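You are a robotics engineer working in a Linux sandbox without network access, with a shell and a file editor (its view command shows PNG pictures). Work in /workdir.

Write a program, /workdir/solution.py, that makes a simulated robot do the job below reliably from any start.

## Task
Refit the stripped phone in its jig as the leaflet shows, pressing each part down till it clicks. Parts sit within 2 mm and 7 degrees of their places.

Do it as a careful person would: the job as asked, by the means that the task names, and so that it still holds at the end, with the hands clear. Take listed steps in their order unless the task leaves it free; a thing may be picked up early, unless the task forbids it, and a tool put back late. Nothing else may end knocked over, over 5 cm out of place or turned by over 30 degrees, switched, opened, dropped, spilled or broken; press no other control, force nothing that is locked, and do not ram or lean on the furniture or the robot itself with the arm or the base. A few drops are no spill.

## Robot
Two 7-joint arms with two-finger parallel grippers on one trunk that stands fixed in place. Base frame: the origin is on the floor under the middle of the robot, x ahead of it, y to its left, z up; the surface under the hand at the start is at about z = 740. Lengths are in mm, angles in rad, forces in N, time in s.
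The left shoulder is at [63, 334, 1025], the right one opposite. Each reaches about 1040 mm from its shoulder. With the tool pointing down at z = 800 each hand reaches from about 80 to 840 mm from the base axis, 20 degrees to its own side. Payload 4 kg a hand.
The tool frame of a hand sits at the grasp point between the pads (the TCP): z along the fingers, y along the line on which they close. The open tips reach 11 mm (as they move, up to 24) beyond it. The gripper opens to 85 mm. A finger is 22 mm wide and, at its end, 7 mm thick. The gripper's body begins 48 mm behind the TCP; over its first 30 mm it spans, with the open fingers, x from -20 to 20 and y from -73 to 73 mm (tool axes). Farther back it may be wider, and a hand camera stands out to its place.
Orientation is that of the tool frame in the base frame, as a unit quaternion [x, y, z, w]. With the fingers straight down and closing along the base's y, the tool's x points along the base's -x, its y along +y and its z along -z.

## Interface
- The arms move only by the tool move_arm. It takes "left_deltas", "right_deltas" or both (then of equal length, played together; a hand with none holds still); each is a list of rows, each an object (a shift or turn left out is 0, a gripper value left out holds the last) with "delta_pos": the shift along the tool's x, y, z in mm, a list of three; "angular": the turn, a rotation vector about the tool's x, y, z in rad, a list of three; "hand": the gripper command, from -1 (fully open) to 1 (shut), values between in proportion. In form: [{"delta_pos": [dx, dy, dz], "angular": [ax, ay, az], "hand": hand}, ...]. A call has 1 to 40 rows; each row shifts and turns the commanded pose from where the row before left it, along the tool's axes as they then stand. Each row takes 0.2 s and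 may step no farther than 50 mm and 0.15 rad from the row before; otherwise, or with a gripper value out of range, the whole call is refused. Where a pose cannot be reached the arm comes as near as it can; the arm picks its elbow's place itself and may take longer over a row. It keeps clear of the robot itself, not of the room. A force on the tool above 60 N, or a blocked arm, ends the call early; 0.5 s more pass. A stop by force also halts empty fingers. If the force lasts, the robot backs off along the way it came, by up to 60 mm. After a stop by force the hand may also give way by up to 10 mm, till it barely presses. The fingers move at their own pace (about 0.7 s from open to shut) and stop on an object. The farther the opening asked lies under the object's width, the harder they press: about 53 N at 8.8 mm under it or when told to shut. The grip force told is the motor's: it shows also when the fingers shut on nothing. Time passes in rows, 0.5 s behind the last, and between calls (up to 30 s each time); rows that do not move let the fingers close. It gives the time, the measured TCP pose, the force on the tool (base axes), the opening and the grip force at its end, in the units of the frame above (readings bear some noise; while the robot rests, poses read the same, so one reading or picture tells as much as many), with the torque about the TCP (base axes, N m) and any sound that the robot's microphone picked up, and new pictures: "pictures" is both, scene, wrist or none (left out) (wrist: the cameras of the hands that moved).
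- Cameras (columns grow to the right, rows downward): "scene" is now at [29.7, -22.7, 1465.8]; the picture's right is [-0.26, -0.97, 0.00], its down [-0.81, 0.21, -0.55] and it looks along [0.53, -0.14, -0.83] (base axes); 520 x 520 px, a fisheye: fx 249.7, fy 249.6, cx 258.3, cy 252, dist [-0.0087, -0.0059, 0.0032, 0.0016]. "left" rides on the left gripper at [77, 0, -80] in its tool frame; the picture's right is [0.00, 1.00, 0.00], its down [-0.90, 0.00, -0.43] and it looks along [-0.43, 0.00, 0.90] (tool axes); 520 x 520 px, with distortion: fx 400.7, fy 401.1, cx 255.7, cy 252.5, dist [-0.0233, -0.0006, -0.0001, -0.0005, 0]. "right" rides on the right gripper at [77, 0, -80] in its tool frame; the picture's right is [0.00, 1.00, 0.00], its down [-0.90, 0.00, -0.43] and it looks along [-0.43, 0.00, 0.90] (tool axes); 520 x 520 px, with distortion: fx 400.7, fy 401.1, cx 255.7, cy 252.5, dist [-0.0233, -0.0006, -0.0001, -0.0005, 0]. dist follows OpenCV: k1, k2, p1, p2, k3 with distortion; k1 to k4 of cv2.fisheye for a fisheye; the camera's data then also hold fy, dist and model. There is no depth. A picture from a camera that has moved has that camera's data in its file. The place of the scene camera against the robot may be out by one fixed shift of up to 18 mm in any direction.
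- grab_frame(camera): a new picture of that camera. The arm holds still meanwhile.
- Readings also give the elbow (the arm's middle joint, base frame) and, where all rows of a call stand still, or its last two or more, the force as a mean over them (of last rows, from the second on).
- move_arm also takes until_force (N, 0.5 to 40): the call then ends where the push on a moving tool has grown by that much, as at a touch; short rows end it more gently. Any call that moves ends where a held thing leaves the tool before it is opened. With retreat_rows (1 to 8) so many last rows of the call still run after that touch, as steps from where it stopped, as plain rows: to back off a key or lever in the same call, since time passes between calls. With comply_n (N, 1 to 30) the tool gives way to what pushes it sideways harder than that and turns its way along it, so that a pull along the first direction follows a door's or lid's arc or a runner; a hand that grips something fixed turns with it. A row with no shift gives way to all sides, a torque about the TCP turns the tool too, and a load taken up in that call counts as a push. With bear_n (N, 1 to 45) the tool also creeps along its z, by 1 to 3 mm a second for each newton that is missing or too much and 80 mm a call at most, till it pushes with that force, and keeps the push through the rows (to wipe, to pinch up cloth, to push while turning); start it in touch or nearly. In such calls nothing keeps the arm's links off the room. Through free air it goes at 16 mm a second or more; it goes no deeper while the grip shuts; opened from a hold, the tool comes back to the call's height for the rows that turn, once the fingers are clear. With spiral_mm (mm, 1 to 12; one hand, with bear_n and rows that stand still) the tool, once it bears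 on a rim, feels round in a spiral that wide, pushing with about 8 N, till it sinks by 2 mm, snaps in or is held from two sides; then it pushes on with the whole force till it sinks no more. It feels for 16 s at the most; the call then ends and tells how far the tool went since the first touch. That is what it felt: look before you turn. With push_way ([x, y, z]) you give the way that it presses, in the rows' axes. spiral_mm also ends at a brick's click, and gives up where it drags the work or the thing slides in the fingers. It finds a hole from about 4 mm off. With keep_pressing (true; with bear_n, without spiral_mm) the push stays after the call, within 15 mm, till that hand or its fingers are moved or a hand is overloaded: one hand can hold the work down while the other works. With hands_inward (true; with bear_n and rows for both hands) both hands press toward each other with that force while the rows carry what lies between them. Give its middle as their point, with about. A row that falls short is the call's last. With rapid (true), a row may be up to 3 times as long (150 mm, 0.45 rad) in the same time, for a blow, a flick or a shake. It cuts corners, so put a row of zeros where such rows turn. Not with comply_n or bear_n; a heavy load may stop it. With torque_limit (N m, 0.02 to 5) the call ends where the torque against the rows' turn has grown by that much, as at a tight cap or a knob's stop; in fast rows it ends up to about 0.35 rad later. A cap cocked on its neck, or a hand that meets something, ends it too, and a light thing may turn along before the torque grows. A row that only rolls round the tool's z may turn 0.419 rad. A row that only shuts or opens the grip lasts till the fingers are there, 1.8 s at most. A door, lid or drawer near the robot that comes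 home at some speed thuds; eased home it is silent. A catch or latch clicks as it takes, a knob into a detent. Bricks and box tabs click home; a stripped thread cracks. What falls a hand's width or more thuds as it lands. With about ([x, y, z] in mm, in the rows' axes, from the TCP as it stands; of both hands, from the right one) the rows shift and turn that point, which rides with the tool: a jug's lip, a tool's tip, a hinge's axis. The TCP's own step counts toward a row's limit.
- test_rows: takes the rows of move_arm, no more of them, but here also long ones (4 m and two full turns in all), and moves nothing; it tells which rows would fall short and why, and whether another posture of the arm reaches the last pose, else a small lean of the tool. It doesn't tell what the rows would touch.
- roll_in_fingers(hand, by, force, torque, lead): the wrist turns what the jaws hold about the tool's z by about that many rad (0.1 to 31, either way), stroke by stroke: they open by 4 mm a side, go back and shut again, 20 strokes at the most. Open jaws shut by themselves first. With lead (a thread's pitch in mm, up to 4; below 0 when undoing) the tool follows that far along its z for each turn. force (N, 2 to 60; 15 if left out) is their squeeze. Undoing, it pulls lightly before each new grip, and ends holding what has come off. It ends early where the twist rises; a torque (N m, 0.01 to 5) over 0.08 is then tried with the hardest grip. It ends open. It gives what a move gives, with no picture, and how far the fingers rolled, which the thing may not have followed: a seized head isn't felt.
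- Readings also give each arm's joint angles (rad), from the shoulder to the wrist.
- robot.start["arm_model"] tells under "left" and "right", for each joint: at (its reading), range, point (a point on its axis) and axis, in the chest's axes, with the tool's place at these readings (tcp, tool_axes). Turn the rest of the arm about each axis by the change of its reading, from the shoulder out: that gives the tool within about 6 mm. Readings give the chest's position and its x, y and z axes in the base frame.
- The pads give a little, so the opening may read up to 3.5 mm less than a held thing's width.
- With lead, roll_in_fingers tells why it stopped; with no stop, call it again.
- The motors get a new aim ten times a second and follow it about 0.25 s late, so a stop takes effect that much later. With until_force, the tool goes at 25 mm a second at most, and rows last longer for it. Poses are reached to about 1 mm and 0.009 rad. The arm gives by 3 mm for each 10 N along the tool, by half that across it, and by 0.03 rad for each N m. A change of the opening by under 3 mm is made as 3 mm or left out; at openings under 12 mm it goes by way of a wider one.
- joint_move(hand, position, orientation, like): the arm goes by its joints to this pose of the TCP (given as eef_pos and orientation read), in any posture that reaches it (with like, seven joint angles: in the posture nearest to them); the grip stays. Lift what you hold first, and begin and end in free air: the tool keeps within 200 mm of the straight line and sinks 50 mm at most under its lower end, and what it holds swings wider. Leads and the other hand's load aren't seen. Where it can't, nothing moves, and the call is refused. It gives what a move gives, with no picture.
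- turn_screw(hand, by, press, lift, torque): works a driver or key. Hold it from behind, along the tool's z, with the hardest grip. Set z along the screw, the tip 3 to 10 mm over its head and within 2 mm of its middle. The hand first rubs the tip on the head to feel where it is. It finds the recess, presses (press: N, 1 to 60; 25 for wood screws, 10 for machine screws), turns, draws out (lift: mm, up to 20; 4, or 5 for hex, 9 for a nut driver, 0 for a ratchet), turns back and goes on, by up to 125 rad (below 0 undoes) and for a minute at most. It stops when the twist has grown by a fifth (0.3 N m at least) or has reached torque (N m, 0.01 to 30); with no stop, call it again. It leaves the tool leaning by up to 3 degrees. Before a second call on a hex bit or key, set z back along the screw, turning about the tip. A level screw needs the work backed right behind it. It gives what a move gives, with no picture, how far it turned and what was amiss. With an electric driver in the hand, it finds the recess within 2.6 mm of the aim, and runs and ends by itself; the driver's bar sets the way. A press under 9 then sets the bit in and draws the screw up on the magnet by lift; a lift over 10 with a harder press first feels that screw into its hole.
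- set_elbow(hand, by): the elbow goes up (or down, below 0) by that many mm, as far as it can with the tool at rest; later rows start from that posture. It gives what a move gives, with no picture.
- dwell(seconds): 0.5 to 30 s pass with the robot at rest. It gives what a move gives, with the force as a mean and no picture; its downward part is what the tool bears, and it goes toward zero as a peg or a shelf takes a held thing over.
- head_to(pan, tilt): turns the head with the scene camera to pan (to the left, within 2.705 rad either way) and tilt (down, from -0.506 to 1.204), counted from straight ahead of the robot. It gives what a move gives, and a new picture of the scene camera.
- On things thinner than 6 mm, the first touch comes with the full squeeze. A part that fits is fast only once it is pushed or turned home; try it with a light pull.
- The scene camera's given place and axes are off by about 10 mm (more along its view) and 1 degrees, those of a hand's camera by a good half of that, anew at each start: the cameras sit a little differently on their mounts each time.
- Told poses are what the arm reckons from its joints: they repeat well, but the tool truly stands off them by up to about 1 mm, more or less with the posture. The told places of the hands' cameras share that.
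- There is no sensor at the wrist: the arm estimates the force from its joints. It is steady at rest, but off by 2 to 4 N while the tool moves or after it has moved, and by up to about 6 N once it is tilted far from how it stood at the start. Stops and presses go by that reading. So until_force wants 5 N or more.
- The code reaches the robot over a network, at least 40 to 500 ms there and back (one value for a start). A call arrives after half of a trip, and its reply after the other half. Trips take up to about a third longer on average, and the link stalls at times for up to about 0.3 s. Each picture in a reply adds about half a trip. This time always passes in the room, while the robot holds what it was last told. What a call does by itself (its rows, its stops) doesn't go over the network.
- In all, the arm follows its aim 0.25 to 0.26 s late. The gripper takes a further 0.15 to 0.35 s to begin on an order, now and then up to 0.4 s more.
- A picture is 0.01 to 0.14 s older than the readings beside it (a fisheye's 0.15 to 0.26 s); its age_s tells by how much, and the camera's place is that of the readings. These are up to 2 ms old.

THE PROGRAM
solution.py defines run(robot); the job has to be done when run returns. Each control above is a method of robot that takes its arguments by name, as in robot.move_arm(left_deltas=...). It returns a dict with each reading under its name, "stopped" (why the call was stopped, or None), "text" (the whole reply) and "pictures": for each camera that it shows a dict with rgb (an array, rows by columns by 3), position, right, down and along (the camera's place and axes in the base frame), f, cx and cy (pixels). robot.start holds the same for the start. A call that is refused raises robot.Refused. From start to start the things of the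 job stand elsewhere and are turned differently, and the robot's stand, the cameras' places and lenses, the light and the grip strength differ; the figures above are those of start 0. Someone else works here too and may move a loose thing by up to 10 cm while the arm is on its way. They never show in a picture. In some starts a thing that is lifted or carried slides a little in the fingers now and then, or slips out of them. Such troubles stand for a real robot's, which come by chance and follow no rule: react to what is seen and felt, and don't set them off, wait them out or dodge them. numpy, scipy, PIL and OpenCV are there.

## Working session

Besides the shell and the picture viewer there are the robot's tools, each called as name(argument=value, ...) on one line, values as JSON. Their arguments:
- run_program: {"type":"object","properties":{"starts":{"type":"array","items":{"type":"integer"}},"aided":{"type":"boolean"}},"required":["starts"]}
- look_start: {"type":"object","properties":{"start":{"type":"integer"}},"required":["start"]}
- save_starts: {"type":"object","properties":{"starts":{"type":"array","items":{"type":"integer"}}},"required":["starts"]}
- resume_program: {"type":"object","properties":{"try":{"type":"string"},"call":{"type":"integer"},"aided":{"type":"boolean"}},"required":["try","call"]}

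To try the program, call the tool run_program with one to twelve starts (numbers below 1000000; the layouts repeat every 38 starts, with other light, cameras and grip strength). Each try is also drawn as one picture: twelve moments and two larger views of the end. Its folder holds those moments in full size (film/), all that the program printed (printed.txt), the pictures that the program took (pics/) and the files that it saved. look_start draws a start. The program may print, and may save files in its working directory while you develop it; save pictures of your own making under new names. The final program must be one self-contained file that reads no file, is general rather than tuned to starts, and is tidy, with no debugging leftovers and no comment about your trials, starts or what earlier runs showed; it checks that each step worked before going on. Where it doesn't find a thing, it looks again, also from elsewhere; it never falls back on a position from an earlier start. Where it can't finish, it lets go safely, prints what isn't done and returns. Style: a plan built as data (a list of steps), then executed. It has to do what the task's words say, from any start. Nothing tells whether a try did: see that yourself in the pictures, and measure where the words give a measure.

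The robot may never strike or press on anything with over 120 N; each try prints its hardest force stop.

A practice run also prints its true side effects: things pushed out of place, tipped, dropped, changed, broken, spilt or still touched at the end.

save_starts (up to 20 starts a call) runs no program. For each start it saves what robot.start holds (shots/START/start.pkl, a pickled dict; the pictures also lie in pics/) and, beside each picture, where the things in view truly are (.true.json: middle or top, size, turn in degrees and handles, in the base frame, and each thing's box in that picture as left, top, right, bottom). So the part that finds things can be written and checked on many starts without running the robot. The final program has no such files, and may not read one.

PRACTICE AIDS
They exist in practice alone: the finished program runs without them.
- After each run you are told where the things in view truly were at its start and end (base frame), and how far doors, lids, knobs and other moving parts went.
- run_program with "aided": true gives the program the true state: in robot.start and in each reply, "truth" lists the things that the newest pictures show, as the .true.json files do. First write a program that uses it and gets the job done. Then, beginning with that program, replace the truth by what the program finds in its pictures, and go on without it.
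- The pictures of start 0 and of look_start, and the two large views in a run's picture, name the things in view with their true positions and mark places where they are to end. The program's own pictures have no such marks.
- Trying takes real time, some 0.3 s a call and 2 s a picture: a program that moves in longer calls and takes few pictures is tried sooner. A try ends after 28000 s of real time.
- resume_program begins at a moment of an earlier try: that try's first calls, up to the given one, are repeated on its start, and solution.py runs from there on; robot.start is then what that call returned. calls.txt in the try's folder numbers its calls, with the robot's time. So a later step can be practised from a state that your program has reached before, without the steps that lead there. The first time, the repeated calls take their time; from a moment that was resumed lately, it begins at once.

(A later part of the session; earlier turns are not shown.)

```bash
cd /workdir; python3 -c "
import json,glob
T={}
for s in range(20,40):
    d=json.load(open(f'shots/{s}/pics/000_scene.true.json'))
    for t in d['things']:
        T.setdefault(t['name'],[]).append((s,t))
for n,l in T.items():
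    print(n)
    print('   ', ' | '.join('%d: %d %d %d y%d t%d'%(s,*t['centre'],t['yaw'],t['tilt']) for s,t in l))
"
python3 -c "
from PIL import Image
for k in range(2):
    W=Image.new('RGB',(5*390,4*390))
    for i in range(20):
        s=k*20+i
        W.paste(Image.open(f'shots/{s}/pics/000_scene.png').resize((390,390)),((i%5)*390,(i//5)*390))
    W.save(f'/tmp/m{k}.jpg',quality=90)
"
```

```text
large camera
    20: 686 213 755 y-86 t0 | 21: 751 297 755 y-74 t0 | 22: 732 231 755 y-85 t0 | 23: 686 171 755 y-89 t0 | 24: 678 171 755 y-85 t0 | 25: 767 244 755 y-94 t0 | 26: 657 340 755 y-68 t0 | 27: 592 168 755 y-119 t0 | 28: 553 165 755 y-102 t0 | 29: 649 162 755 y-75 t0 | 30: 662 204 755 y-101 t0 | 31: 677 231 755 y-67 t0 | 32: 573 158 755 y-115 t0 | 33: 731 172 755 y-86 t0 | 34: 705 297 755 y-60 t0 | 35: 692 274 755 y-87 t0 | 36: 664 216 755 y-85 t0 | 37: 654 234 755 y-96 t0 | 38: 640 230 755 y-65 t0 | 39: 666 231 755 y-90 t0
small camera
    20: 855 333 743 y151 t0 | 21: 589 100 743 y-127 t0 | 22: 748 92 743 y97 t0 | 23: 729 0 743 y-73 t0 | 24: 476 244 743 y30 t0 | 25: 711 45 743 y-15 t0 | 26: 491 180 743 y-134 t0 | 27: 540 46 743 y36 t0 | 29: 640 402 743 y35 t0 | 30: 787 -87 743 y-103 t0 | 31: 778 21 743 y-112 t0 | 32: 766 -45 743 y74 t0 | 33: 736 116 743 y-172 t0 | 34: 750 97 743 y15 t0 | 35: 797 422 743 y35 t0 | 36: 579 146 743 y36 t0 | 38: 591 257 748 y-170 t0 | 39: 627 152 750 y-147 t0
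earpiece
    20: 510 224 742 y-155 t0 | 21: 464 320 742 y81 t0 | 22: 564 482 742 y-25 t0 | 23: 436 259 742 y-46 t0 | 24: 614 397 742 y-169 t0 | 25: 517 198 742 y-23 t0 | 26: 748 250 742 y129 t0 | 27: 792 289 742 y-152 t0 | 28: 528 -51 742 y126 t0 | 29: 734 -39 742 y76 t0 | 30: 727 135 742 y142 t0 | 31: 522 261 747 y-116 t0 | 32: 585 202 747 y-46 t0 | 33: 481 249 742 y-141 t0 | 34: 638 323 747 y-74 t0 | 35: 703 158 742 y93 t0 | 36: 709 81 742 y176 t0 | 37: 742 171 742 y-58 t0 | 38: 480 76 742 y31 t0 | 39: 710 5 742 y-98 t0
camera clamp
    20: 619 314 755 y-86 t0 | 22: 664 330 755 y-85 t0 | 23: 624 275 755 y-89 t0 | 24: 610 271 755 y-85 t0 | 26: 562 415 755 y-68 t0 | 27: 591 289 755 y-119 t0 | 28: 517 281 755 y-102 t0 | 29: 564 248 755 y-75 t0 | 30: 623 319 755 y-101 t0 | 31: 580 304 755 y-67 t0 | 32: 562 278 755 y-115 t0 | 33: 665 273 755 y-86 t0 | 34: 601 357 755 y-60 t0 | 35: 626 376 755 y-87 t0 | 36: 596 316 755 y-85 t0 | 37: 605 344 755 y-96 t0 | 38: 542 300 755 y-65 t0 | 39: 606 336 755 y-90 t0
main board
    20: 867 258 742 y-12 t0 | 21: 537 70 742 y-53 t0 | 22: 538 350 742 y-18 t0 | 23: 539 410 742 y-10 t0 | 24: 735 364 742 y-16 t0 | 25: 630 292 747 y144 t0 | 26: 494 315 745 y154 t10 | 27: 493 266 747 y-173 t0 | 28: 438 270 747 y-164 t0 | 29: 665 225 747 y-82 t14 | 30: 891 287 742 y119 t0 | 31: 761 102 742 y-68 t0 | 32: 902 205 742 y-5 t0 | 33: 689 362 742 y-177 t0 | 34: 454 70 742 y-100 t0 | 35: 570 277 747 y21 t0 | 36: 421 62 742 y-87 t0 | 37: 485 325 742 y-154 t0 | 38: 621 344 747 y-11 t0 | 39: 509 432 742 y-124 t0
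plug guard
    20: 462 366 743 y153 t0 | 21: 547 401 743 y-58 t0 | 22: 418 120 743 y-145 t0 | 23: 509 206 743 y-115 t0 | 24: 562 160 748 y-112 t0 | 25: 499 120 743 y-161 t0 | 26: 559 363 748 y147 t0 | 27: 768 246 743 y33 t0 | 28: 496 18 743 y-79 t0 | 29: 824 321 743 y-172 t0 | 30: 559 -4 743 y-8 t0 | 31: 752 284 743 y131 t0 | 32: 523 64 743 y-172 t0 | 33: 531 147 743 y-46 t0 | 34: 661 349 751 y-140 t43 | 35: 453 360 743 y132 t0 | 36: 537 52 743 y97 t0 | 37: 468 -7 743 y156 t0 | 38: 524 -41 743 y-156 t0 | 39: 630 456 743 y146 t0
buzzer motor
    20: 565 -80 747 y-7 t0 | 21: 609 -245 747 y-128 t0 | 22: 516 71 742 y-17 t0 | 23: 737 -195 742 y-113 t180 | 24: 738 -143 742 y-103 t0 | 25: 571 -316 747 y-149 t0 | 26: 491 99 742 y-165 t0 | 27: 534 159 742 y-27 t0 | 28: 711 27 742 y113 t0 | 29: 725 13 742 y-166 t0 | 30: 555 49 742 y-105 t0 | 31: 751 -302 747 y-128 t0 | 32: 603 -316 747 y-19 t0 | 33: 750 45 742 y148 t0 | 34: 484 -3 742 y66 t0 | 35: 494 18 742 y74 t0 | 36: 517 112 742 y-5 t0 | 37: 690 -230 747 y-73 t0 | 38: 501 38 742 y1 t0 | 39: 699 170 742 y-164 t0
charging board
    20: 559 -326 742 y49 t0 | 21: 477 -56 742 y-40 t0 | 22: 725 21 742 y77 t0 | 23: 616 -305 747 y-133 t0 | 24: 731 -236 742 y79 t0 | 25: 514 -12 742 y29 t0 | 26: 865 -128 742 y83 t0 | 27: 419 -99 742 y-84 t0 | 28: 714 -180 748 y10 t24 | 29: 610 -254 747 y-100 t0 | 30: 654 -183 747 y152 t15 | 31: 456 -202 742 y156 t0 | 32: 596 -267 747 y-148 t0 | 33: 463 -166 742 y68 t0 | 34: 600 -334 742 y113 t0 | 35: 566 -96 747 y-102 t0 | 36: 528 -57 742 y135 t0 | 37: 532 -60 742 y85 t0 | 38: 547 -162 747 y-88 t0 | 39: 443 -100 745 y91 t12
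speaker box
    20: 457 -217 755 y-99 t0 | 21: 651 -235 755 y-77 t0 | 22: 571 -282 755 y-90 t0 | 23: 531 -296 755 y-105 t0 | 24: 452 -332 755 y-106 t0 | 25: 526 -286 755 y-97 t0 | 26: 519 -243 755 y-103 t0 | 27: 443 -314 755 y-88 t0 | 28: 573 -338 755 y-83 t0 | 29: 570 -298 755 y-82 t0 | 30: 618 -361 755 y-75 t0 | 31: 633 -366 755 y-82 t0 | 32: 559 -314 755 y-86 t0 | 34: 567 -237 755 y-86 t0 | 35: 611 -195 755 y-92 t0 | 36: 476 -311 755 y-117 t0 | 37: 506 -279 755 y-121 t0 | 38: 445 -259 755 y-78 t0 | 39: 479 -273 755 y-93 t0
flat battery pack
    20: 544 -134 754 y-99 t0 | 21: 701 -126 754 y-77 t0 | 22: 644 -186 754 y-90 t0 | 23: 626 -223 754 y-105 t0 | 24: 549 -261 754 y-106 t0 | 25: 609 -200 754 y-97 t0 | 26: 612 -166 754 y-103 t0 | 27: 512 -217 754 y-88 t0 | 28: 633 -234 754 y-83 t0 | 29: 629 -194 754 y-82 t0 | 30: 663 -250 754 y-75 t0 | 31: 693 -262 754 y-82 t0 | 32: 625 -214 754 y-86 t0 | 33: 708 -260 754 y-76 t0 | 34: 633 -137 754 y-86 t0 | 35: 686 -101 754 y-92 t0 | 36: 584 -259 754 y-117 t0 | 37: 617 -234 754 y-121 t0 | 38: 497 -151 754 y-78 t0 | 39: 556 -181 754 y-93 t0
ribbon link
    20: 605 -175 754 y-99 t0 | 21: 773 -140 754 y-77 t0 | 22: 711 -215 754 y-90 t0 | 23: 683 -269 754 y-105 t0 | 24: 605 -308 754 y-106 t0 | 25: 672 -238 754 y-97 t0 | 26: 670 -211 754 y-103 t0 | 27: 580 -244 754 y-88 t0 | 28: 704 -255 754 y-83 t0 | 29: 699 -214 754 y-82 t0 | 30: 735 -261 754 y-75 t0 | 31: 763 -282 754 y-82 t0 | 32: 694 -240 754 y-86 t0 | 33: 780 -274 754 y-76 t0 | 34: 702 -162 754 y-86 t0 | 35: 752 -133 754 y-92 t0 | 36: 631 -316 754 y-117 t0 | 37: 660 -294 754 y-121 t0 | 38: 569 -166 754 y-78 t0 | 39: 622 -214 754 y-93 t0
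beige module board
    20: 521 -161 746 y-99 t0 | 21: 690 -159 746 y-77 t0 | 22: 626 -216 746 y-90 t0 | 23: 601 -247 746 y-105 t0 | 24: 523 -285 746 y-106 t0 | 25: 588 -228 746 y-97 t0 | 26: 588 -192 746 y-103 t0 | 27: 495 -247 746 y-88 t0 | 28: 619 -266 746 y-83 t0 | 29: 615 -226 746 y-82 t0 | 30: 654 -283 746 y-75 t0 | 31: 679 -294 746 y-82 t0 | 32: 610 -245 746 y-86 t0 | 33: 698 -294 746 y-76 t0 | 34: 617 -169 746 y-86 t0 | 35: 667 -131 746 y-92 t0 | 36: 555 -278 746 y-117 t0 | 37: 586 -251 746 y-121 t0 | 38: 486 -184 746 y-78 t0 | 39: 537 -210 746 y-93 t0
stripped phone
    20: 626 45 762 y-90 t0 | 21: 676 95 762 y-90 t0 | 22: 626 45 762 y-90 t0 | 23: 626 -5 762 y-90 t0 | 24: 626 -5 762 y-90 t0 | 25: 626 45 762 y-90 t0 | 26: 626 95 762 y-90 t0 | 27: 626 -5 762 y-90 t0 | 28: 626 -5 762 y-90 t0 | 29: 626 -5 762 y-90 t0 | 30: 676 -5 762 y-90 t0 | 31: 676 -5 762 y-90 t0 | 32: 676 -5 762 y-90 t0 | 33: 676 -5 762 y-90 t0 | 34: 626 45 762 y-90 t0 | 35: 626 95 762 y-90 t0 | 36: 626 -5 762 y-90 t0 | 37: 626 45 762 y-90 t0 | 38: 626 45 762 y-90 t0 | 39: 626 45 762 y-90 t0
refit leaflet
    20: 853 -74 873 y-70 t0 | 23: 906 102 873 y-85 t0 | 25: 845 -68 873 y-92 t0 | 27: 868 -41 873 y-98 t0
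grey module board
    20: 627 269 746 y-86 t0 | 21: 682 340 746 y-74 t0 | 22: 672 286 746 y-85 t0 | 23: 630 230 746 y-89 t0 | 24: 618 227 746 y-85 t0 | 25: 716 308 746 y-94 t0 | 26: 584 375 746 y-68 t0 | 27: 574 248 746 y-119 t0 | 28: 512 236 746 y-102 t0 | 29: 581 206 746 y-75 t0 | 30: 620 274 746 y-101 t0 | 31: 602 265 746 y-67 t0 | 32: 548 235 746 y-115 t0 | 33: 673 228 746 y-86 t0 | 34: 627 321 746 y-60 t0 | 35: 634 331 746 y-87 t0 | 36: 605 272 746 y-85 t0 | 37: 605 299 746 y-96 t0 | 38: 565 262 746 y-65 t0 | 39: 611 291 746 y-90 t0
```

View /tmp/m0.jpg

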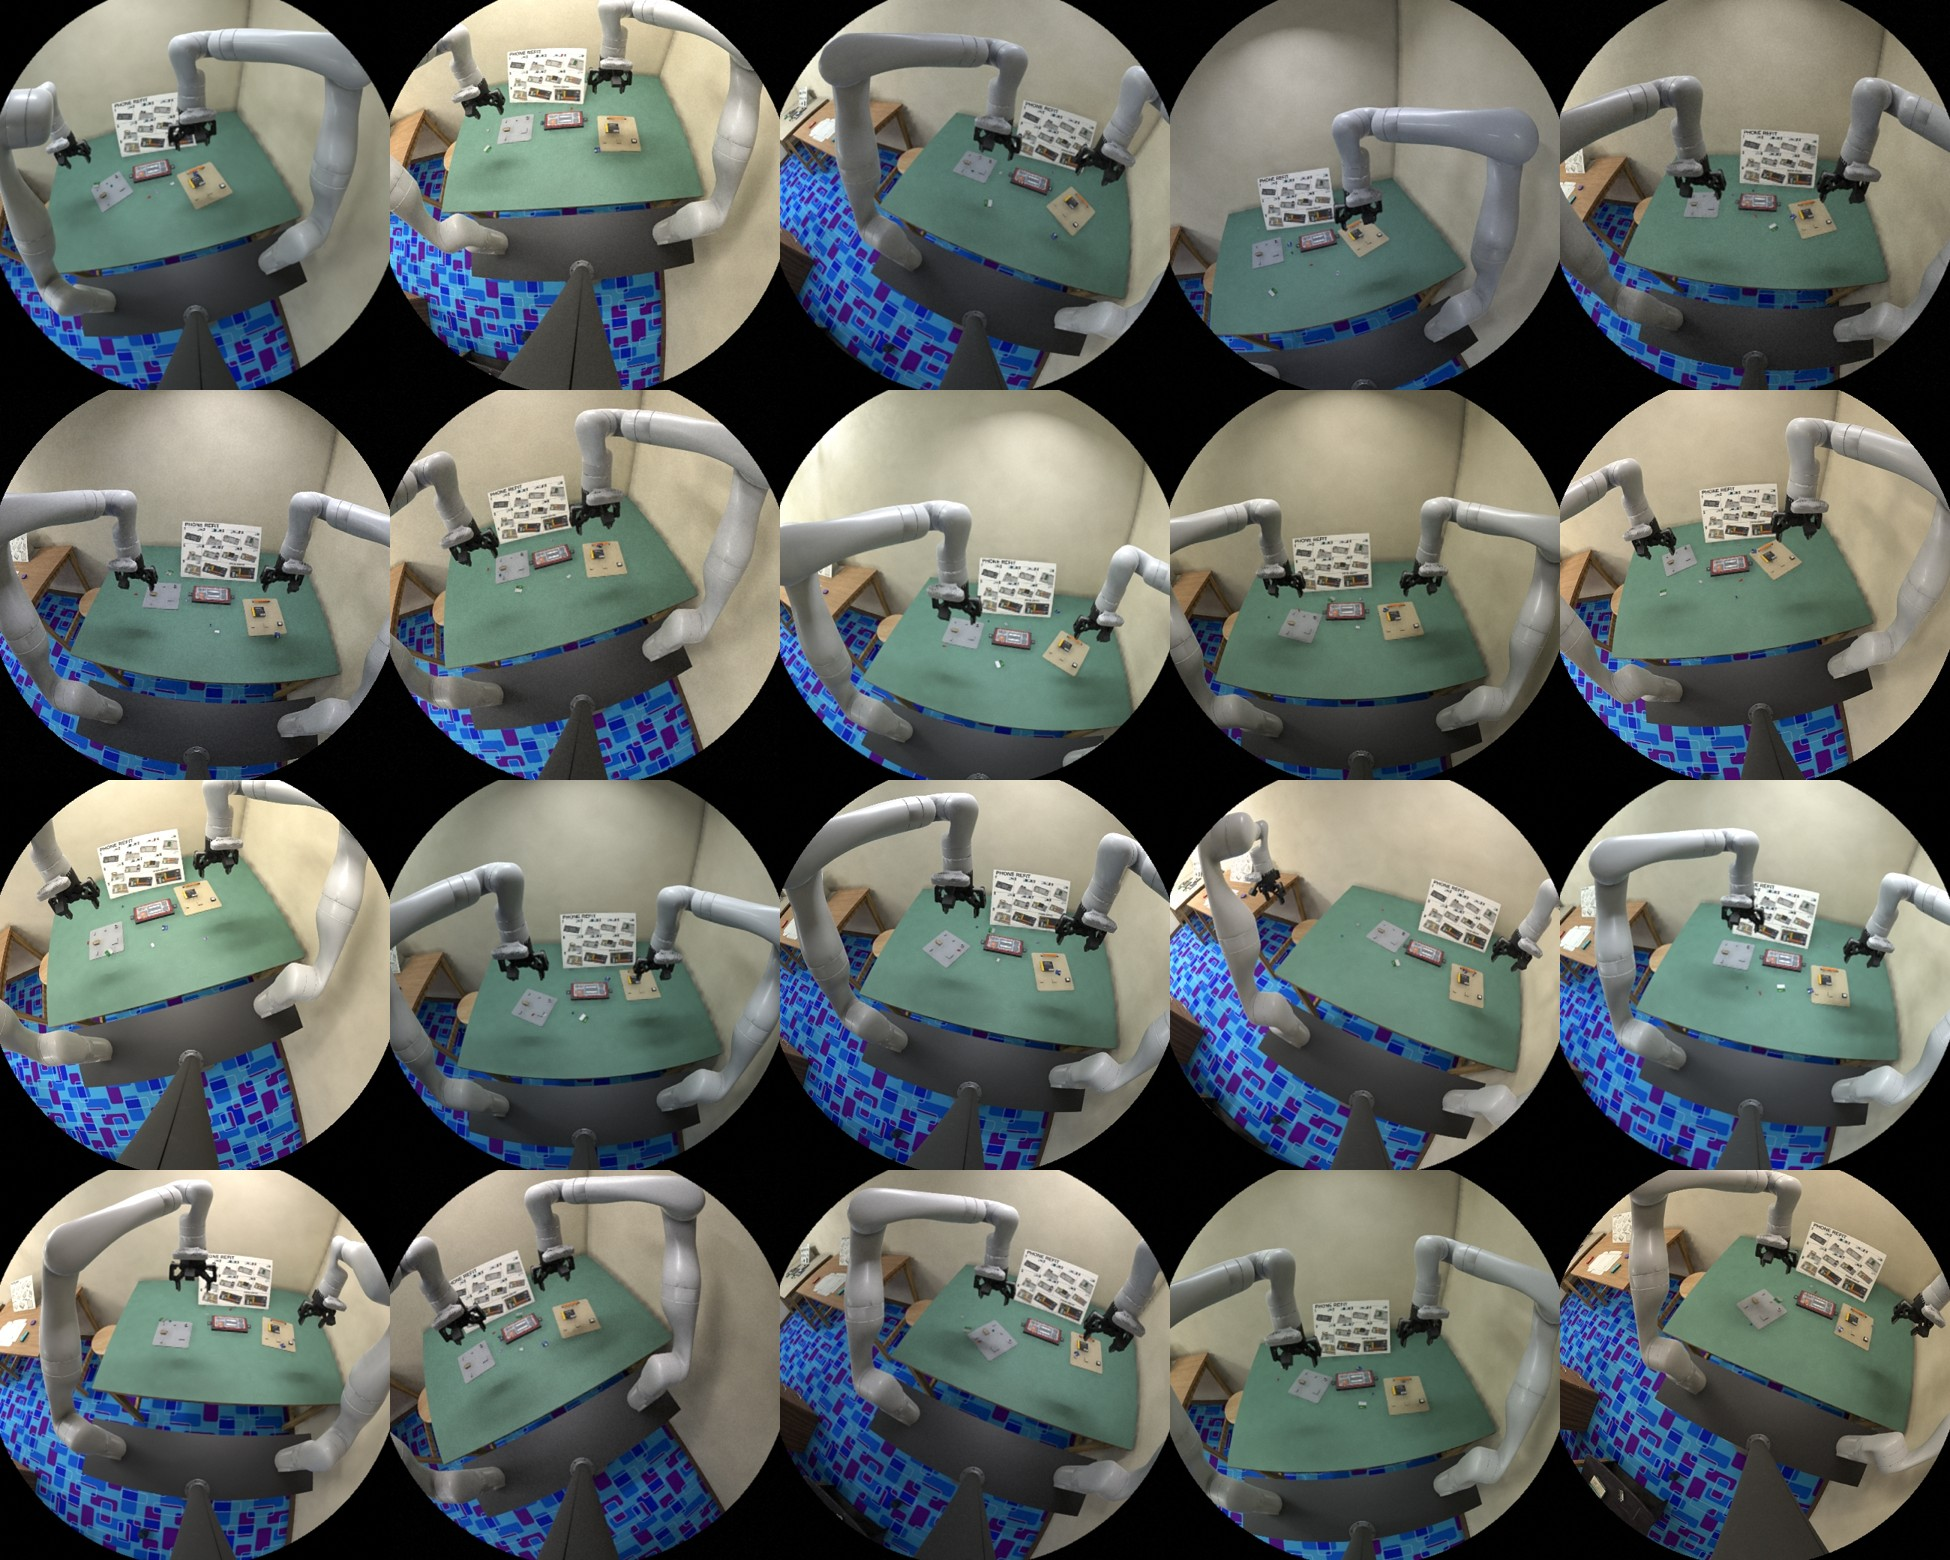

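```bash
mkdir -p /workdir/dev; cd /workdir; cat > dev/base.py <<'EOF'
import math, pickle
import numpy as np, cv2
from scipy.spatial.transform import Rotation as Rot

def down(yaw=0.0, pitch=0.0):
    """tool down; yaw about base z; pitch leans the fingers forward"""
    return Rot.from_euler('z', yaw).as_matrix() @ Rot.from_euler('y', -pitch).as_matrix() @ np.diag([-1., 1., -1.])

class Arm:
    def __init__(s, robot, side, log):
        s.robot, s.side, s.log = robot, side, log
        s.r = robot.start
    @property
    def pos(s): return np.array(s.r[s.side+'_eef_pos'], float)
    @property
    def R(s): return Rot.from_quat(s.r[s.side+'_orientation']).as_matrix()
    def rows(s, pos, R, step=45., turn=0.14, hand=None, p0=None, R0=None):
        p0 = s.pos if p0 is None else p0; R0 = s.R if R0 is None else R0
        rv = Rot.from_matrix(R0.T @ R).as_rotvec(); d = np.array(pos, float) - p0
        n = max(1, math.ceil(np.linalg.norm(d)/step), math.ceil(np.linalg.norm(rv)/turn))
        out = []
        for i in range(n):
            Ri = R0 @ Rot.from_rotvec(rv*i/n).as_matrix()
            row = dict(delta_pos=(Ri.T @ d/n).tolist(), angular=(rv/n).tolist())
            if hand is not None: row['hand'] = hand
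            out.append(row)
        return out
    def play(s, rows, **kw):
        s.r = s.robot.move_arm(**{s.side+'_deltas': rows}, **kw)
        return s.r
    def go(s, pos, R=None, step=45., turn=0.14, hand=None, **kw):
        R = s.R if R is None else R
        return s.play(s.rows(pos, R, step, turn, hand), **kw)
    def snap(s, tag=None):
        r = s.robot.grab_frame(camera=s.side)
        p = dict(r['pictures'][s.side]); p['tcp'] = s.pos; p['R'] = s.R; p['tag'] = tag; p['side']=s.side; p['truth']=r.get('truth')
        s.log.append(p)
        return p
    def look(s, target, dist, R, tag=None, **kw):
        cam = np.array([77., 0, -80]); al = np.array([-0.43, 0, 0.903])
        pos = np.array(target, float) - R @ (cam + al*dist)
        s.go(pos, R, **kw)
        print(tag, 'want', pos.round(1), 'got', s.pos, s.r['stopped'])
        return s.snap(tag)
EOF
cat > dev/e1.py <<'EOF'
def run(robot):
    log=[]
    R=Arm(robot,'right',log); L=Arm(robot,'left',log)
    print(robot.start.get('truth'))
    print([m for m in dir(robot) if not m.startswith('_')])
    # leaflet at start 8: centre 878,117,873
    for y in (20,120,220):
        for z in (800,870,940):
            x=800+(z-760)*0.35
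            A=L if y>50 else R
            A.look([x,y,z],230,down(0,0.75),f'leaf{y}_{z}')
        if y==20: R.go([450,-250,1000],down())
    L.look([626,45,765],200,down(0,-0.44),'phone')
    print(L.r['text'])
    L.look([626,0,765],130,down(0,-0.44),'phone')
    L.look([626,45,765],130,down(0,-0.44),'phone')
    L.look([626,90,765],130,down(0,-0.44),'phone')
    pickle.dump(log,open('log_e1.pkl','wb'))
EOF
cat dev/base.py dev/e1.py > solution.py
```

```text
(no output)
```

run_program(starts=[8], aided=true)

```text
start 8: the program ran to its end; ended at 26 s after 27 calls; force stops 0; side effects: none; picture: runs/004_start8/film.png
truly, at the start (base frame, mm): large camera middle [587.0, 195.0, 755.0], turned -103.0 degrees; small camera middle [590.0, 453.0, 743.0], turned 88.0 degrees; earpiece middle [635.0, 287.0, 747.0], turned -68.0 degrees; camera clamp middle [552.0, 311.0, 755.0], turned -103.0 degrees; main board middle [713.0, 121.0, 742.0], turned 134.0 degrees; plug guard middle [532.0, -12.0, 743.0], turned -17.0 degrees; buzzer motor middle [711.0, -36.0, 742.0], turned 62.0 degrees; charging board middle [624.0, -155.0, 747.0], turned 74.0 degrees; speaker box middle [514.0, -287.0, 755.0], turned -86.0 degrees; flat battery pack middle [580.0, -187.0, 754.0], turned -86.0 degrees; ribbon link middle [649.0, -212.0, 754.0], turned -86.0 degrees; beige module board middle [564.0, -218.0, 746.0], turned -86.0 degrees; grey module board middle [547.0, 266.0, 746.0], turned -103.0 degrees; stripped phone middle [626.0, 45.0, 762.0], turned -90.0 degrees; refit leaflet middle [878.0, 117.0, 873.0], turned -86.0 degrees
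truly, at the end (base frame, mm): large camera middle [587.0, 195.0, 755.0], turned -103.0 degrees; main board middle [713.0, 121.0, 742.0], turned 134.0 degrees; plug guard middle [532.0, -12.0, 743.0], turned -17.0 degrees; buzzer motor middle [711.0, -36.0, 742.0], turned 62.0 degrees; charging board middle [624.0, -155.0, 747.0], turned 74.0 degrees; speaker box middle [514.0, -287.0, 755.0], turned -86.0 degrees; flat battery pack middle [580.0, -187.0, 754.0], turned -86.0 degrees; ribbon link middle [649.0, -212.0, 754.0], turned -86.0 degrees; stripped phone middle [626.0, 45.0, 762.0], turned -90.0 degrees; refit leaflet middle [878.0, 117.0, 873.0], turned -86.0 degrees; grey module board middle [547.0, 266.0, 746.0], turned -103.0 degrees; beige module board middle [564.0, -218.0, 746.0], turned -86.0 degrees
': [95.0, 12.0, 5.0], 'yaw': -86.0, 'tilt': 0, 'foot_top_z': [752.0, 757.0]}, {'name': 'beige module board', 'centre': [564.0, -218.0, 746.0], 'size': [190.0, 210.0, 12.0], 'yaw': -86.0, 'tilt': 0, 'foot_top_z': [740.0, 752.0]}, {'name': 'grey module board', 'centre': [547.0, 266.0, 746.0], 'size': [180.0, 170.0, 12.0], 'yaw': -103.0, 'tilt': 0, 'foot_top_z': [740.0, 752.0]}, {'name': 'stripped phone', 'centre': [626.0, 45.0, 762.0], 'size': [156.0, 74.0, 13.0], 'yaw': -90.0, 'tilt': 0, 'foot_top_z': [756.0, 769.0]}, {'name': 'refit leaflet', 'centre': [878.0, 117.0, 873.0], 'size': [420.0, 193.0, 265.0], 'yaw': -86.0, 'tilt': 0, 'foot_top_z': [740.0, 1005.0]}]
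['Refused', 'start']
leaf20_800 want [710.9  20.  878.5] got [712.2  18.9 878. ] None
leaf20_870 want [735.4  20.  948.5] got [734.3  21.  948.5] None
leaf20_940 want [ 759.9   20.  1018.5] got [ 760.3   20.3 1019.2] None
leaf120_800 want [710.9 120.  878.5] got [710.6 120.5 877.7] None
leaf120_870 want [735.4 120.  948.5] got [735.6 119.6 949.4] None
leaf120_940 want [ 759.9  120.  1018.5] got [ 759.6  120.7 1018.4] None
leaf220_800 want [710.9 220.  878.5] got [711.3 219.5 877.9] None
leaf220_870 want [735.4 220.  948.5] got [735.8 219.7 949.3] None
leaf220_940 want [ 759.9  220.  1018.5] got [ 759.8  221.6 1017.2] None
phone want [660.7  45.  859.9] got [682.8  86.9 896.8] None
time: 22.1
left_eef_pos: [682.8, 86.9, 896.8]
left_orientation: [0.002, 0.997, -0.002, -0.077]
left_contact_force: [1.0, -0.4, -1.7]
left_moment: [0.18, 0.1, 0.18]
left_opening: 85.1
left_grip_force: 0.1
left_joint angles: [0.332, 1.319, -0.716, 0.059, 0.641, 1.92, 2.758]
left_elbow: [447.0, 204.0, 1133.9]
left hand out of reach, approached as far as the arm can: row 7 (row 7: joint 4 at its end (1 is at the shoulder); short by 3.0 mm and 0.017 rad)
right_eef_pos: [450.1, -249.8, 997.9]
right_orientation: [-0.001, 1.0, -0.002, 0.003]
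right_contact_force: [2.2, 0.5, -0.1]
right_moment: [-0.12, 0.33, -0.03]
right_opening: 85.1
right_grip_force: 0.1
right_joint angles: [-0.553, 0.471, -1.107, 1.693, 0.447, 1.251, 2.491]
right_elbow: [213.2, -435.1, 1402.0]
left joints allow a turn about the tool's z of: [0.175, -5.76]
chest position: [-0.0, -0.0, 1024.8]
chest axes: [[1.0, 0.0, 0.0], [0.0, 1.0, 0.0], [0.0, 0.0, 1.0]]
head pan, tilt: [-0.073, 0.742]
phone want [661.    0.  789.8] got [680.9  83.4 893. ] None
phone want [661.   45.  789.8] got [678.8  81.4 886.6] None
phone want [661.   90.  789.8] got [676.   82.6 878.9] None
```

```bash
cd /workdir; ls runs/004_start8 runs/004_start8/pics; cat runs/004_start8/calls.txt | head -30; cat > dev/mont.py <<'EOF'
import sys,cv2,numpy as np
def mont(ims,n,out,scale=1.0,rot=False):
    ims=[cv2.resize(np.rot90(i,2).copy() if rot else i,None,fx=scale,fy=scale,interpolation=cv2.INTER_CUBIC if scale>1 else cv2.INTER_AREA) for i in ims]
    h=max(i.shape[0] for i in ims); w=max(i.shape[1] for i in ims)
    W=np.zeros((h*((len(ims)+n-1)//n),w*n,3),np.uint8)
    for k,i in enumerate(ims): W[k//n*h:k//n*h+i.shape[0],k%n*w:k%n*w+i.shape[1]]=i
    cv2.imwrite(out,W[...,::-1])
EOF
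python3 -c "
import pickle,sys;sys.path.insert(0,'dev')
from mont import *
import glob
f=glob.glob('**/log_e1.pkl',recursive=True);print(f)
L=pickle.load(open(f[0],'rb'))
mont([L[i]['rgb'] for i in (8,5,2,7,4,1,6,3,0)],3,'/tmp/a.png',1.2,True)
"
```

```text
runs/004_start8:
calls.txt
film
film.png
log_e1.pkl
pics
printed.txt
solution.py

runs/004_start8/pics:
000_left.json
000_left.png
000_right.json
000_right.png
000_scene.json
000_scene.png
002_right.json
002_right.png
005_right.json
005_right.png
007_right.json
007_right.png
011_left.json
011_left.png
013_left.json
013_left.png
015_left.json
015_left.png
017_left.json
017_left.png
020_left.json
020_left.png
022_left.json
022_left.png
024_left.json
024_left.png
027_left.json
027_left.png
029_left.json
029_left.png
031_left.json
031_left.png
1 3.0 s move_arm
2 3.2 s grab_frame
3 5.0 s move_arm
4 5.2 s grab_frame
5 6.5 s move_arm
6 6.6 s grab_frame
7 9.4 s move_arm
8 11.8 s move_arm
9 12.0 s grab_frame
10 13.2 s move_arm
11 13.4 s grab_frame
12 14.5 s move_arm
13 14.7 s grab_frame
14 16.6 s move_arm
15 16.7 s grab_frame
16 18.3 s move_arm
17 18.4 s grab_frame
18 19.6 s move_arm
19 19.7 s grab_frame
20 22.1 s move_arm
21 22.3 s grab_frame
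22 23.4 s move_arm
23 23.6 s grab_frame
24 24.5 s move_arm
25 24.6 s grab_frame
26 25.5 s move_arm
27 25.6 s grab_frame
['runs/004_start8/log_e1.pkl']
```

View /tmp/a.png

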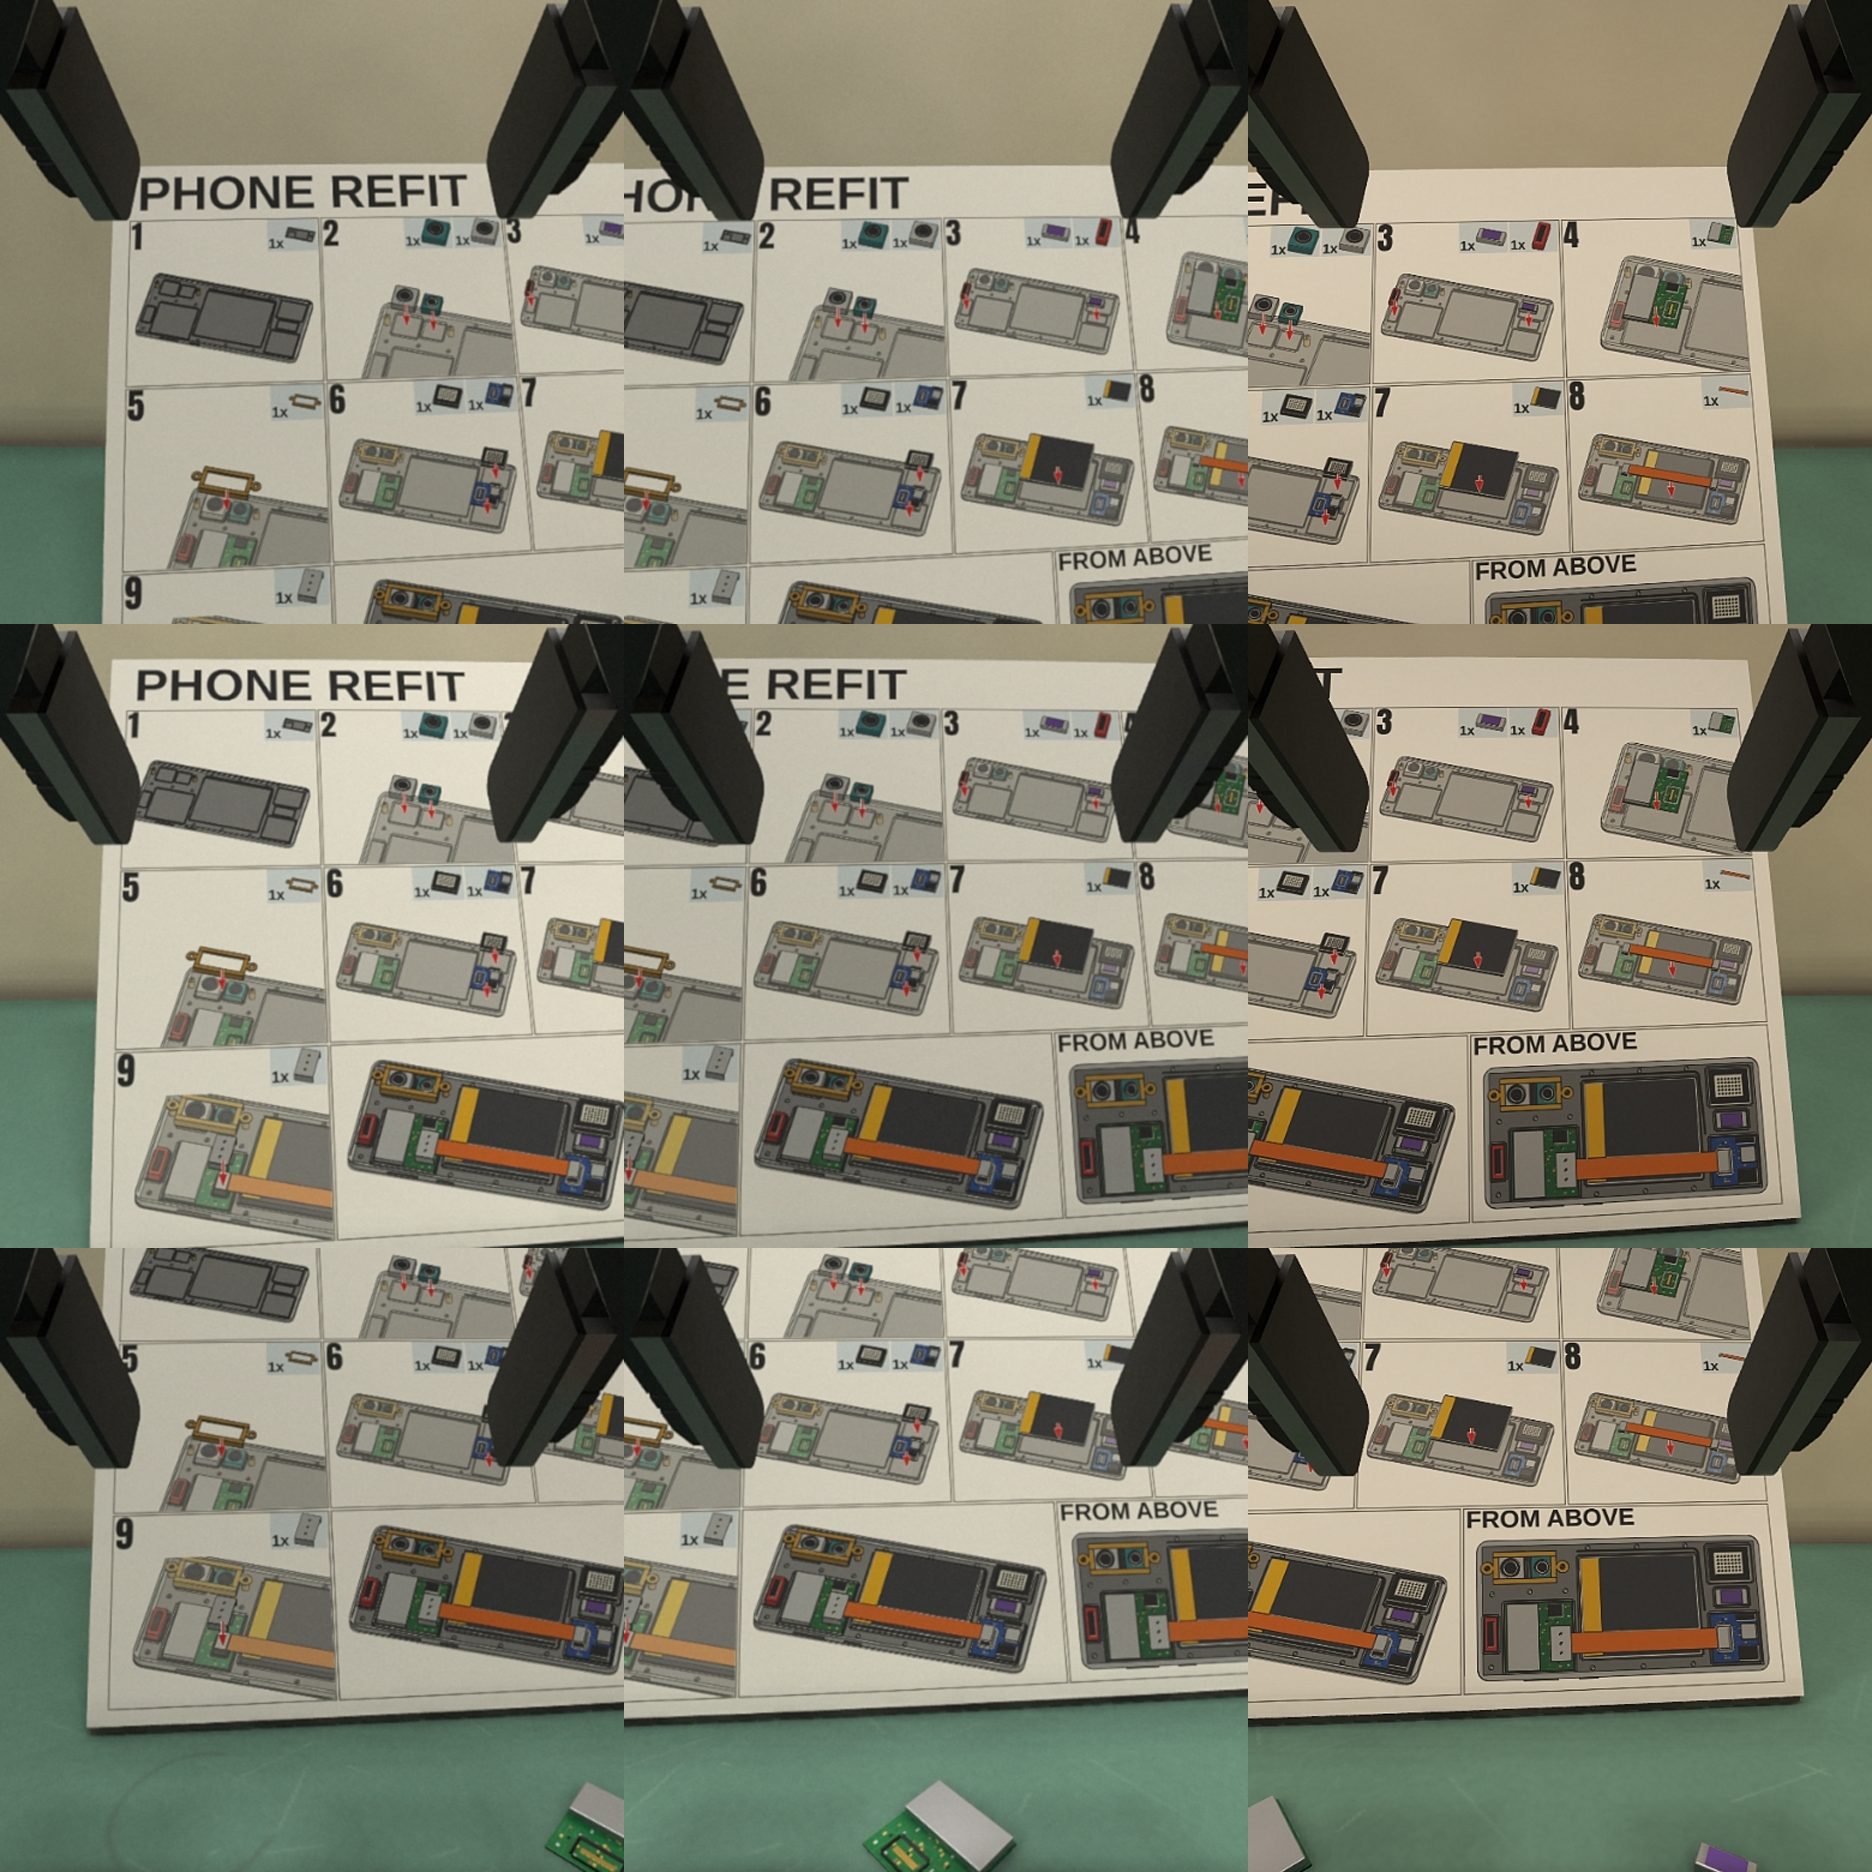

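```bash
cd /workdir; cat > dev/e2.py <<'EOF'
def run(robot):
    log=[]
    R=Arm(robot,'right',log); L=Arm(robot,'left',log)
    T={t['name']:t for t in robot.start['truth']}
    L.go([500,330,1000],down())
    for y in (-40,10,110,250):
        R.look([812,y,790],140,down(0,0.5),f'leaf{y}')
    R.go([600,45,900],down())
    R.look([626,45,765],190,down(0,-0.2),'phone')
    R.look([626,5,765],130,down(0,-0.2),'phone')
    R.look([626,85,765],130,down(0,-0.2),'phone')
    R.go([600,45,830],down())
    R.look([626,45,765],150,down(0,0.5),'phone')
    R.go([600,45,830],down())
    R.look([626,45,765],150,down(1.2,0.3),'phone')
    R.go([600,45,880],down())
    for n in ['plug guard','buzzer motor','charging board','speaker box','flat battery pack','ribbon link']:
        R.look(T[n]['centre'],135,down(0,0),n)
    R.go([450,-250,1000],down())
    for n in ['large camera','small camera','earpiece','camera clamp','main board']:
        L.look(T[n]['centre'],135,down(0,0),n)
    pickle.dump(log,open('log_e2.pkl','wb'))
EOF
cat dev/base.py dev/e2.py > solution.py
```

```text
(no output)
```

run_program(starts=[8], aided=true)

```text
start 8: the program ran to its end; ended at 54 s after 46 calls; force stops 0; side effects: none; picture: runs/005_start8/film.png
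truly, at the start (base frame, mm): large camera middle [587.0, 195.0, 755.0], turned -103.0 degrees; small camera middle [590.0, 453.0, 743.0], turned 88.0 degrees; earpiece middle [635.0, 287.0, 747.0], turned -68.0 degrees; camera clamp middle [552.0, 311.0, 755.0], turned -103.0 degrees; main board middle [713.0, 121.0, 742.0], turned 134.0 degrees; plug guard middle [532.0, -12.0, 743.0], turned -17.0 degrees; buzzer motor middle [711.0, -36.0, 742.0], turned 62.0 degrees; charging board middle [624.0, -155.0, 747.0], turned 74.0 degrees; speaker box middle [514.0, -287.0, 755.0], turned -86.0 degrees; flat battery pack middle [580.0, -187.0, 754.0], turned -86.0 degrees; ribbon link middle [649.0, -212.0, 754.0], turned -86.0 degrees; beige module board middle [564.0, -218.0, 746.0], turned -86.0 degrees; grey module board middle [547.0, 266.0, 746.0], turned -103.0 degrees; stripped phone middle [626.0, 45.0, 762.0], turned -90.0 degrees; refit leaflet middle [878.0, 117.0, 873.0], turned -86.0 degrees
truly, at the end (base frame, mm): main board middle [713.0, 121.0, 742.0], turned 134.0 degrees; plug guard middle [532.0, -12.0, 743.0], turned -17.0 degrees; charging board middle [624.0, -155.0, 747.0], turned 74.0 degrees; speaker box middle [514.0, -287.0, 755.0], turned -86.0 degrees; flat battery pack middle [580.0, -187.0, 754.0], turned -86.0 degrees; ribbon link middle [649.0, -212.0, 754.0], turned -86.0 degrees; stripped phone middle [626.0, 45.0, 762.0], turned -90.0 degrees; refit leaflet middle [878.0, 117.0, 873.0], turned -86.0 degrees; grey module board middle [547.0, 266.0, 746.0], turned -103.0 degrees; beige module board middle [564.0, -218.0, 746.0], turned -86.0 degrees
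leaf-40 want [804.5 -40.  838.8] got [804.4 -39.8 838.1] None
leaf10 want [804.5  10.  838.8] got [804.1  10.  838.5] None
leaf110 want [804.5 110.  838.8] got [802.3  98.  840. ] None
leaf250 want [804.5 250.  838.8] got [802.4 102.  840.1] None
phone want [639.6  45.  855.7] got [628.8  44.4 864.6] None
phone want [654.1   5.  797.5] got [649.    8.6 805.9] None
phone want [654.1  85.  797.5] got [648.7  12.9 805.6] None
phone want [610.4  45.  819.7] got [611.1  44.7 818.1] None
phone want [624.4  40.9 821.7] got [622.5  41.  823.2] None
plug guard want [551.  -12.  784.9] got [551.1 -13.7 785.1] None
buzzer motor want [730.  -36.  783.9] got [729.3 -34.8 783.6] None
charging board want [ 643.  -155.   788.9] got [ 644.6 -153.7  789.5] None
speaker box want [ 533.  -287.   796.9] got [ 549.9 -250.6  793.9] stopped in row 4 (right hand): the arm was blocked (forearm on something outside); the commanded pose is now the measured one
flat battery pack want [ 599.  -187.   795.9] got [ 598.2 -189.1  795.8] None
ribbon link want [ 668.  -212.   795.9] got [ 668.3 -211.1  797. ] None
large camera want [606.  195.  796.9] got [606.9 195.  797.1] None
small camera want [609.  453.  784.9] got [609.4 451.3 785.8] None
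earpiece want [654.  287.  788.9] got [653.1 288.1 788.1] None
camera clamp want [571.  311.  796.9] got [570.6 310.9 797. ] None
main board want [732.  121.  783.9] got [732.  121.7 781.9] None
```

```bash
cd /workdir; python3 -c "
import pickle,sys;sys.path.insert(0,'dev')
from mont import *
L=pickle.load(open('runs/005_start8/log_e2.pkl','rb'))
mont([L[i]['rgb'] for i in (0,1,4,5,7,8)],3,'/tmp/a.png',1.25,True)
mont([L[i]['rgb'][130:390,130:390] for i in range(9,20)],4,'/tmp/b.png',1.6,True)
"
```

```text
(no output)
```

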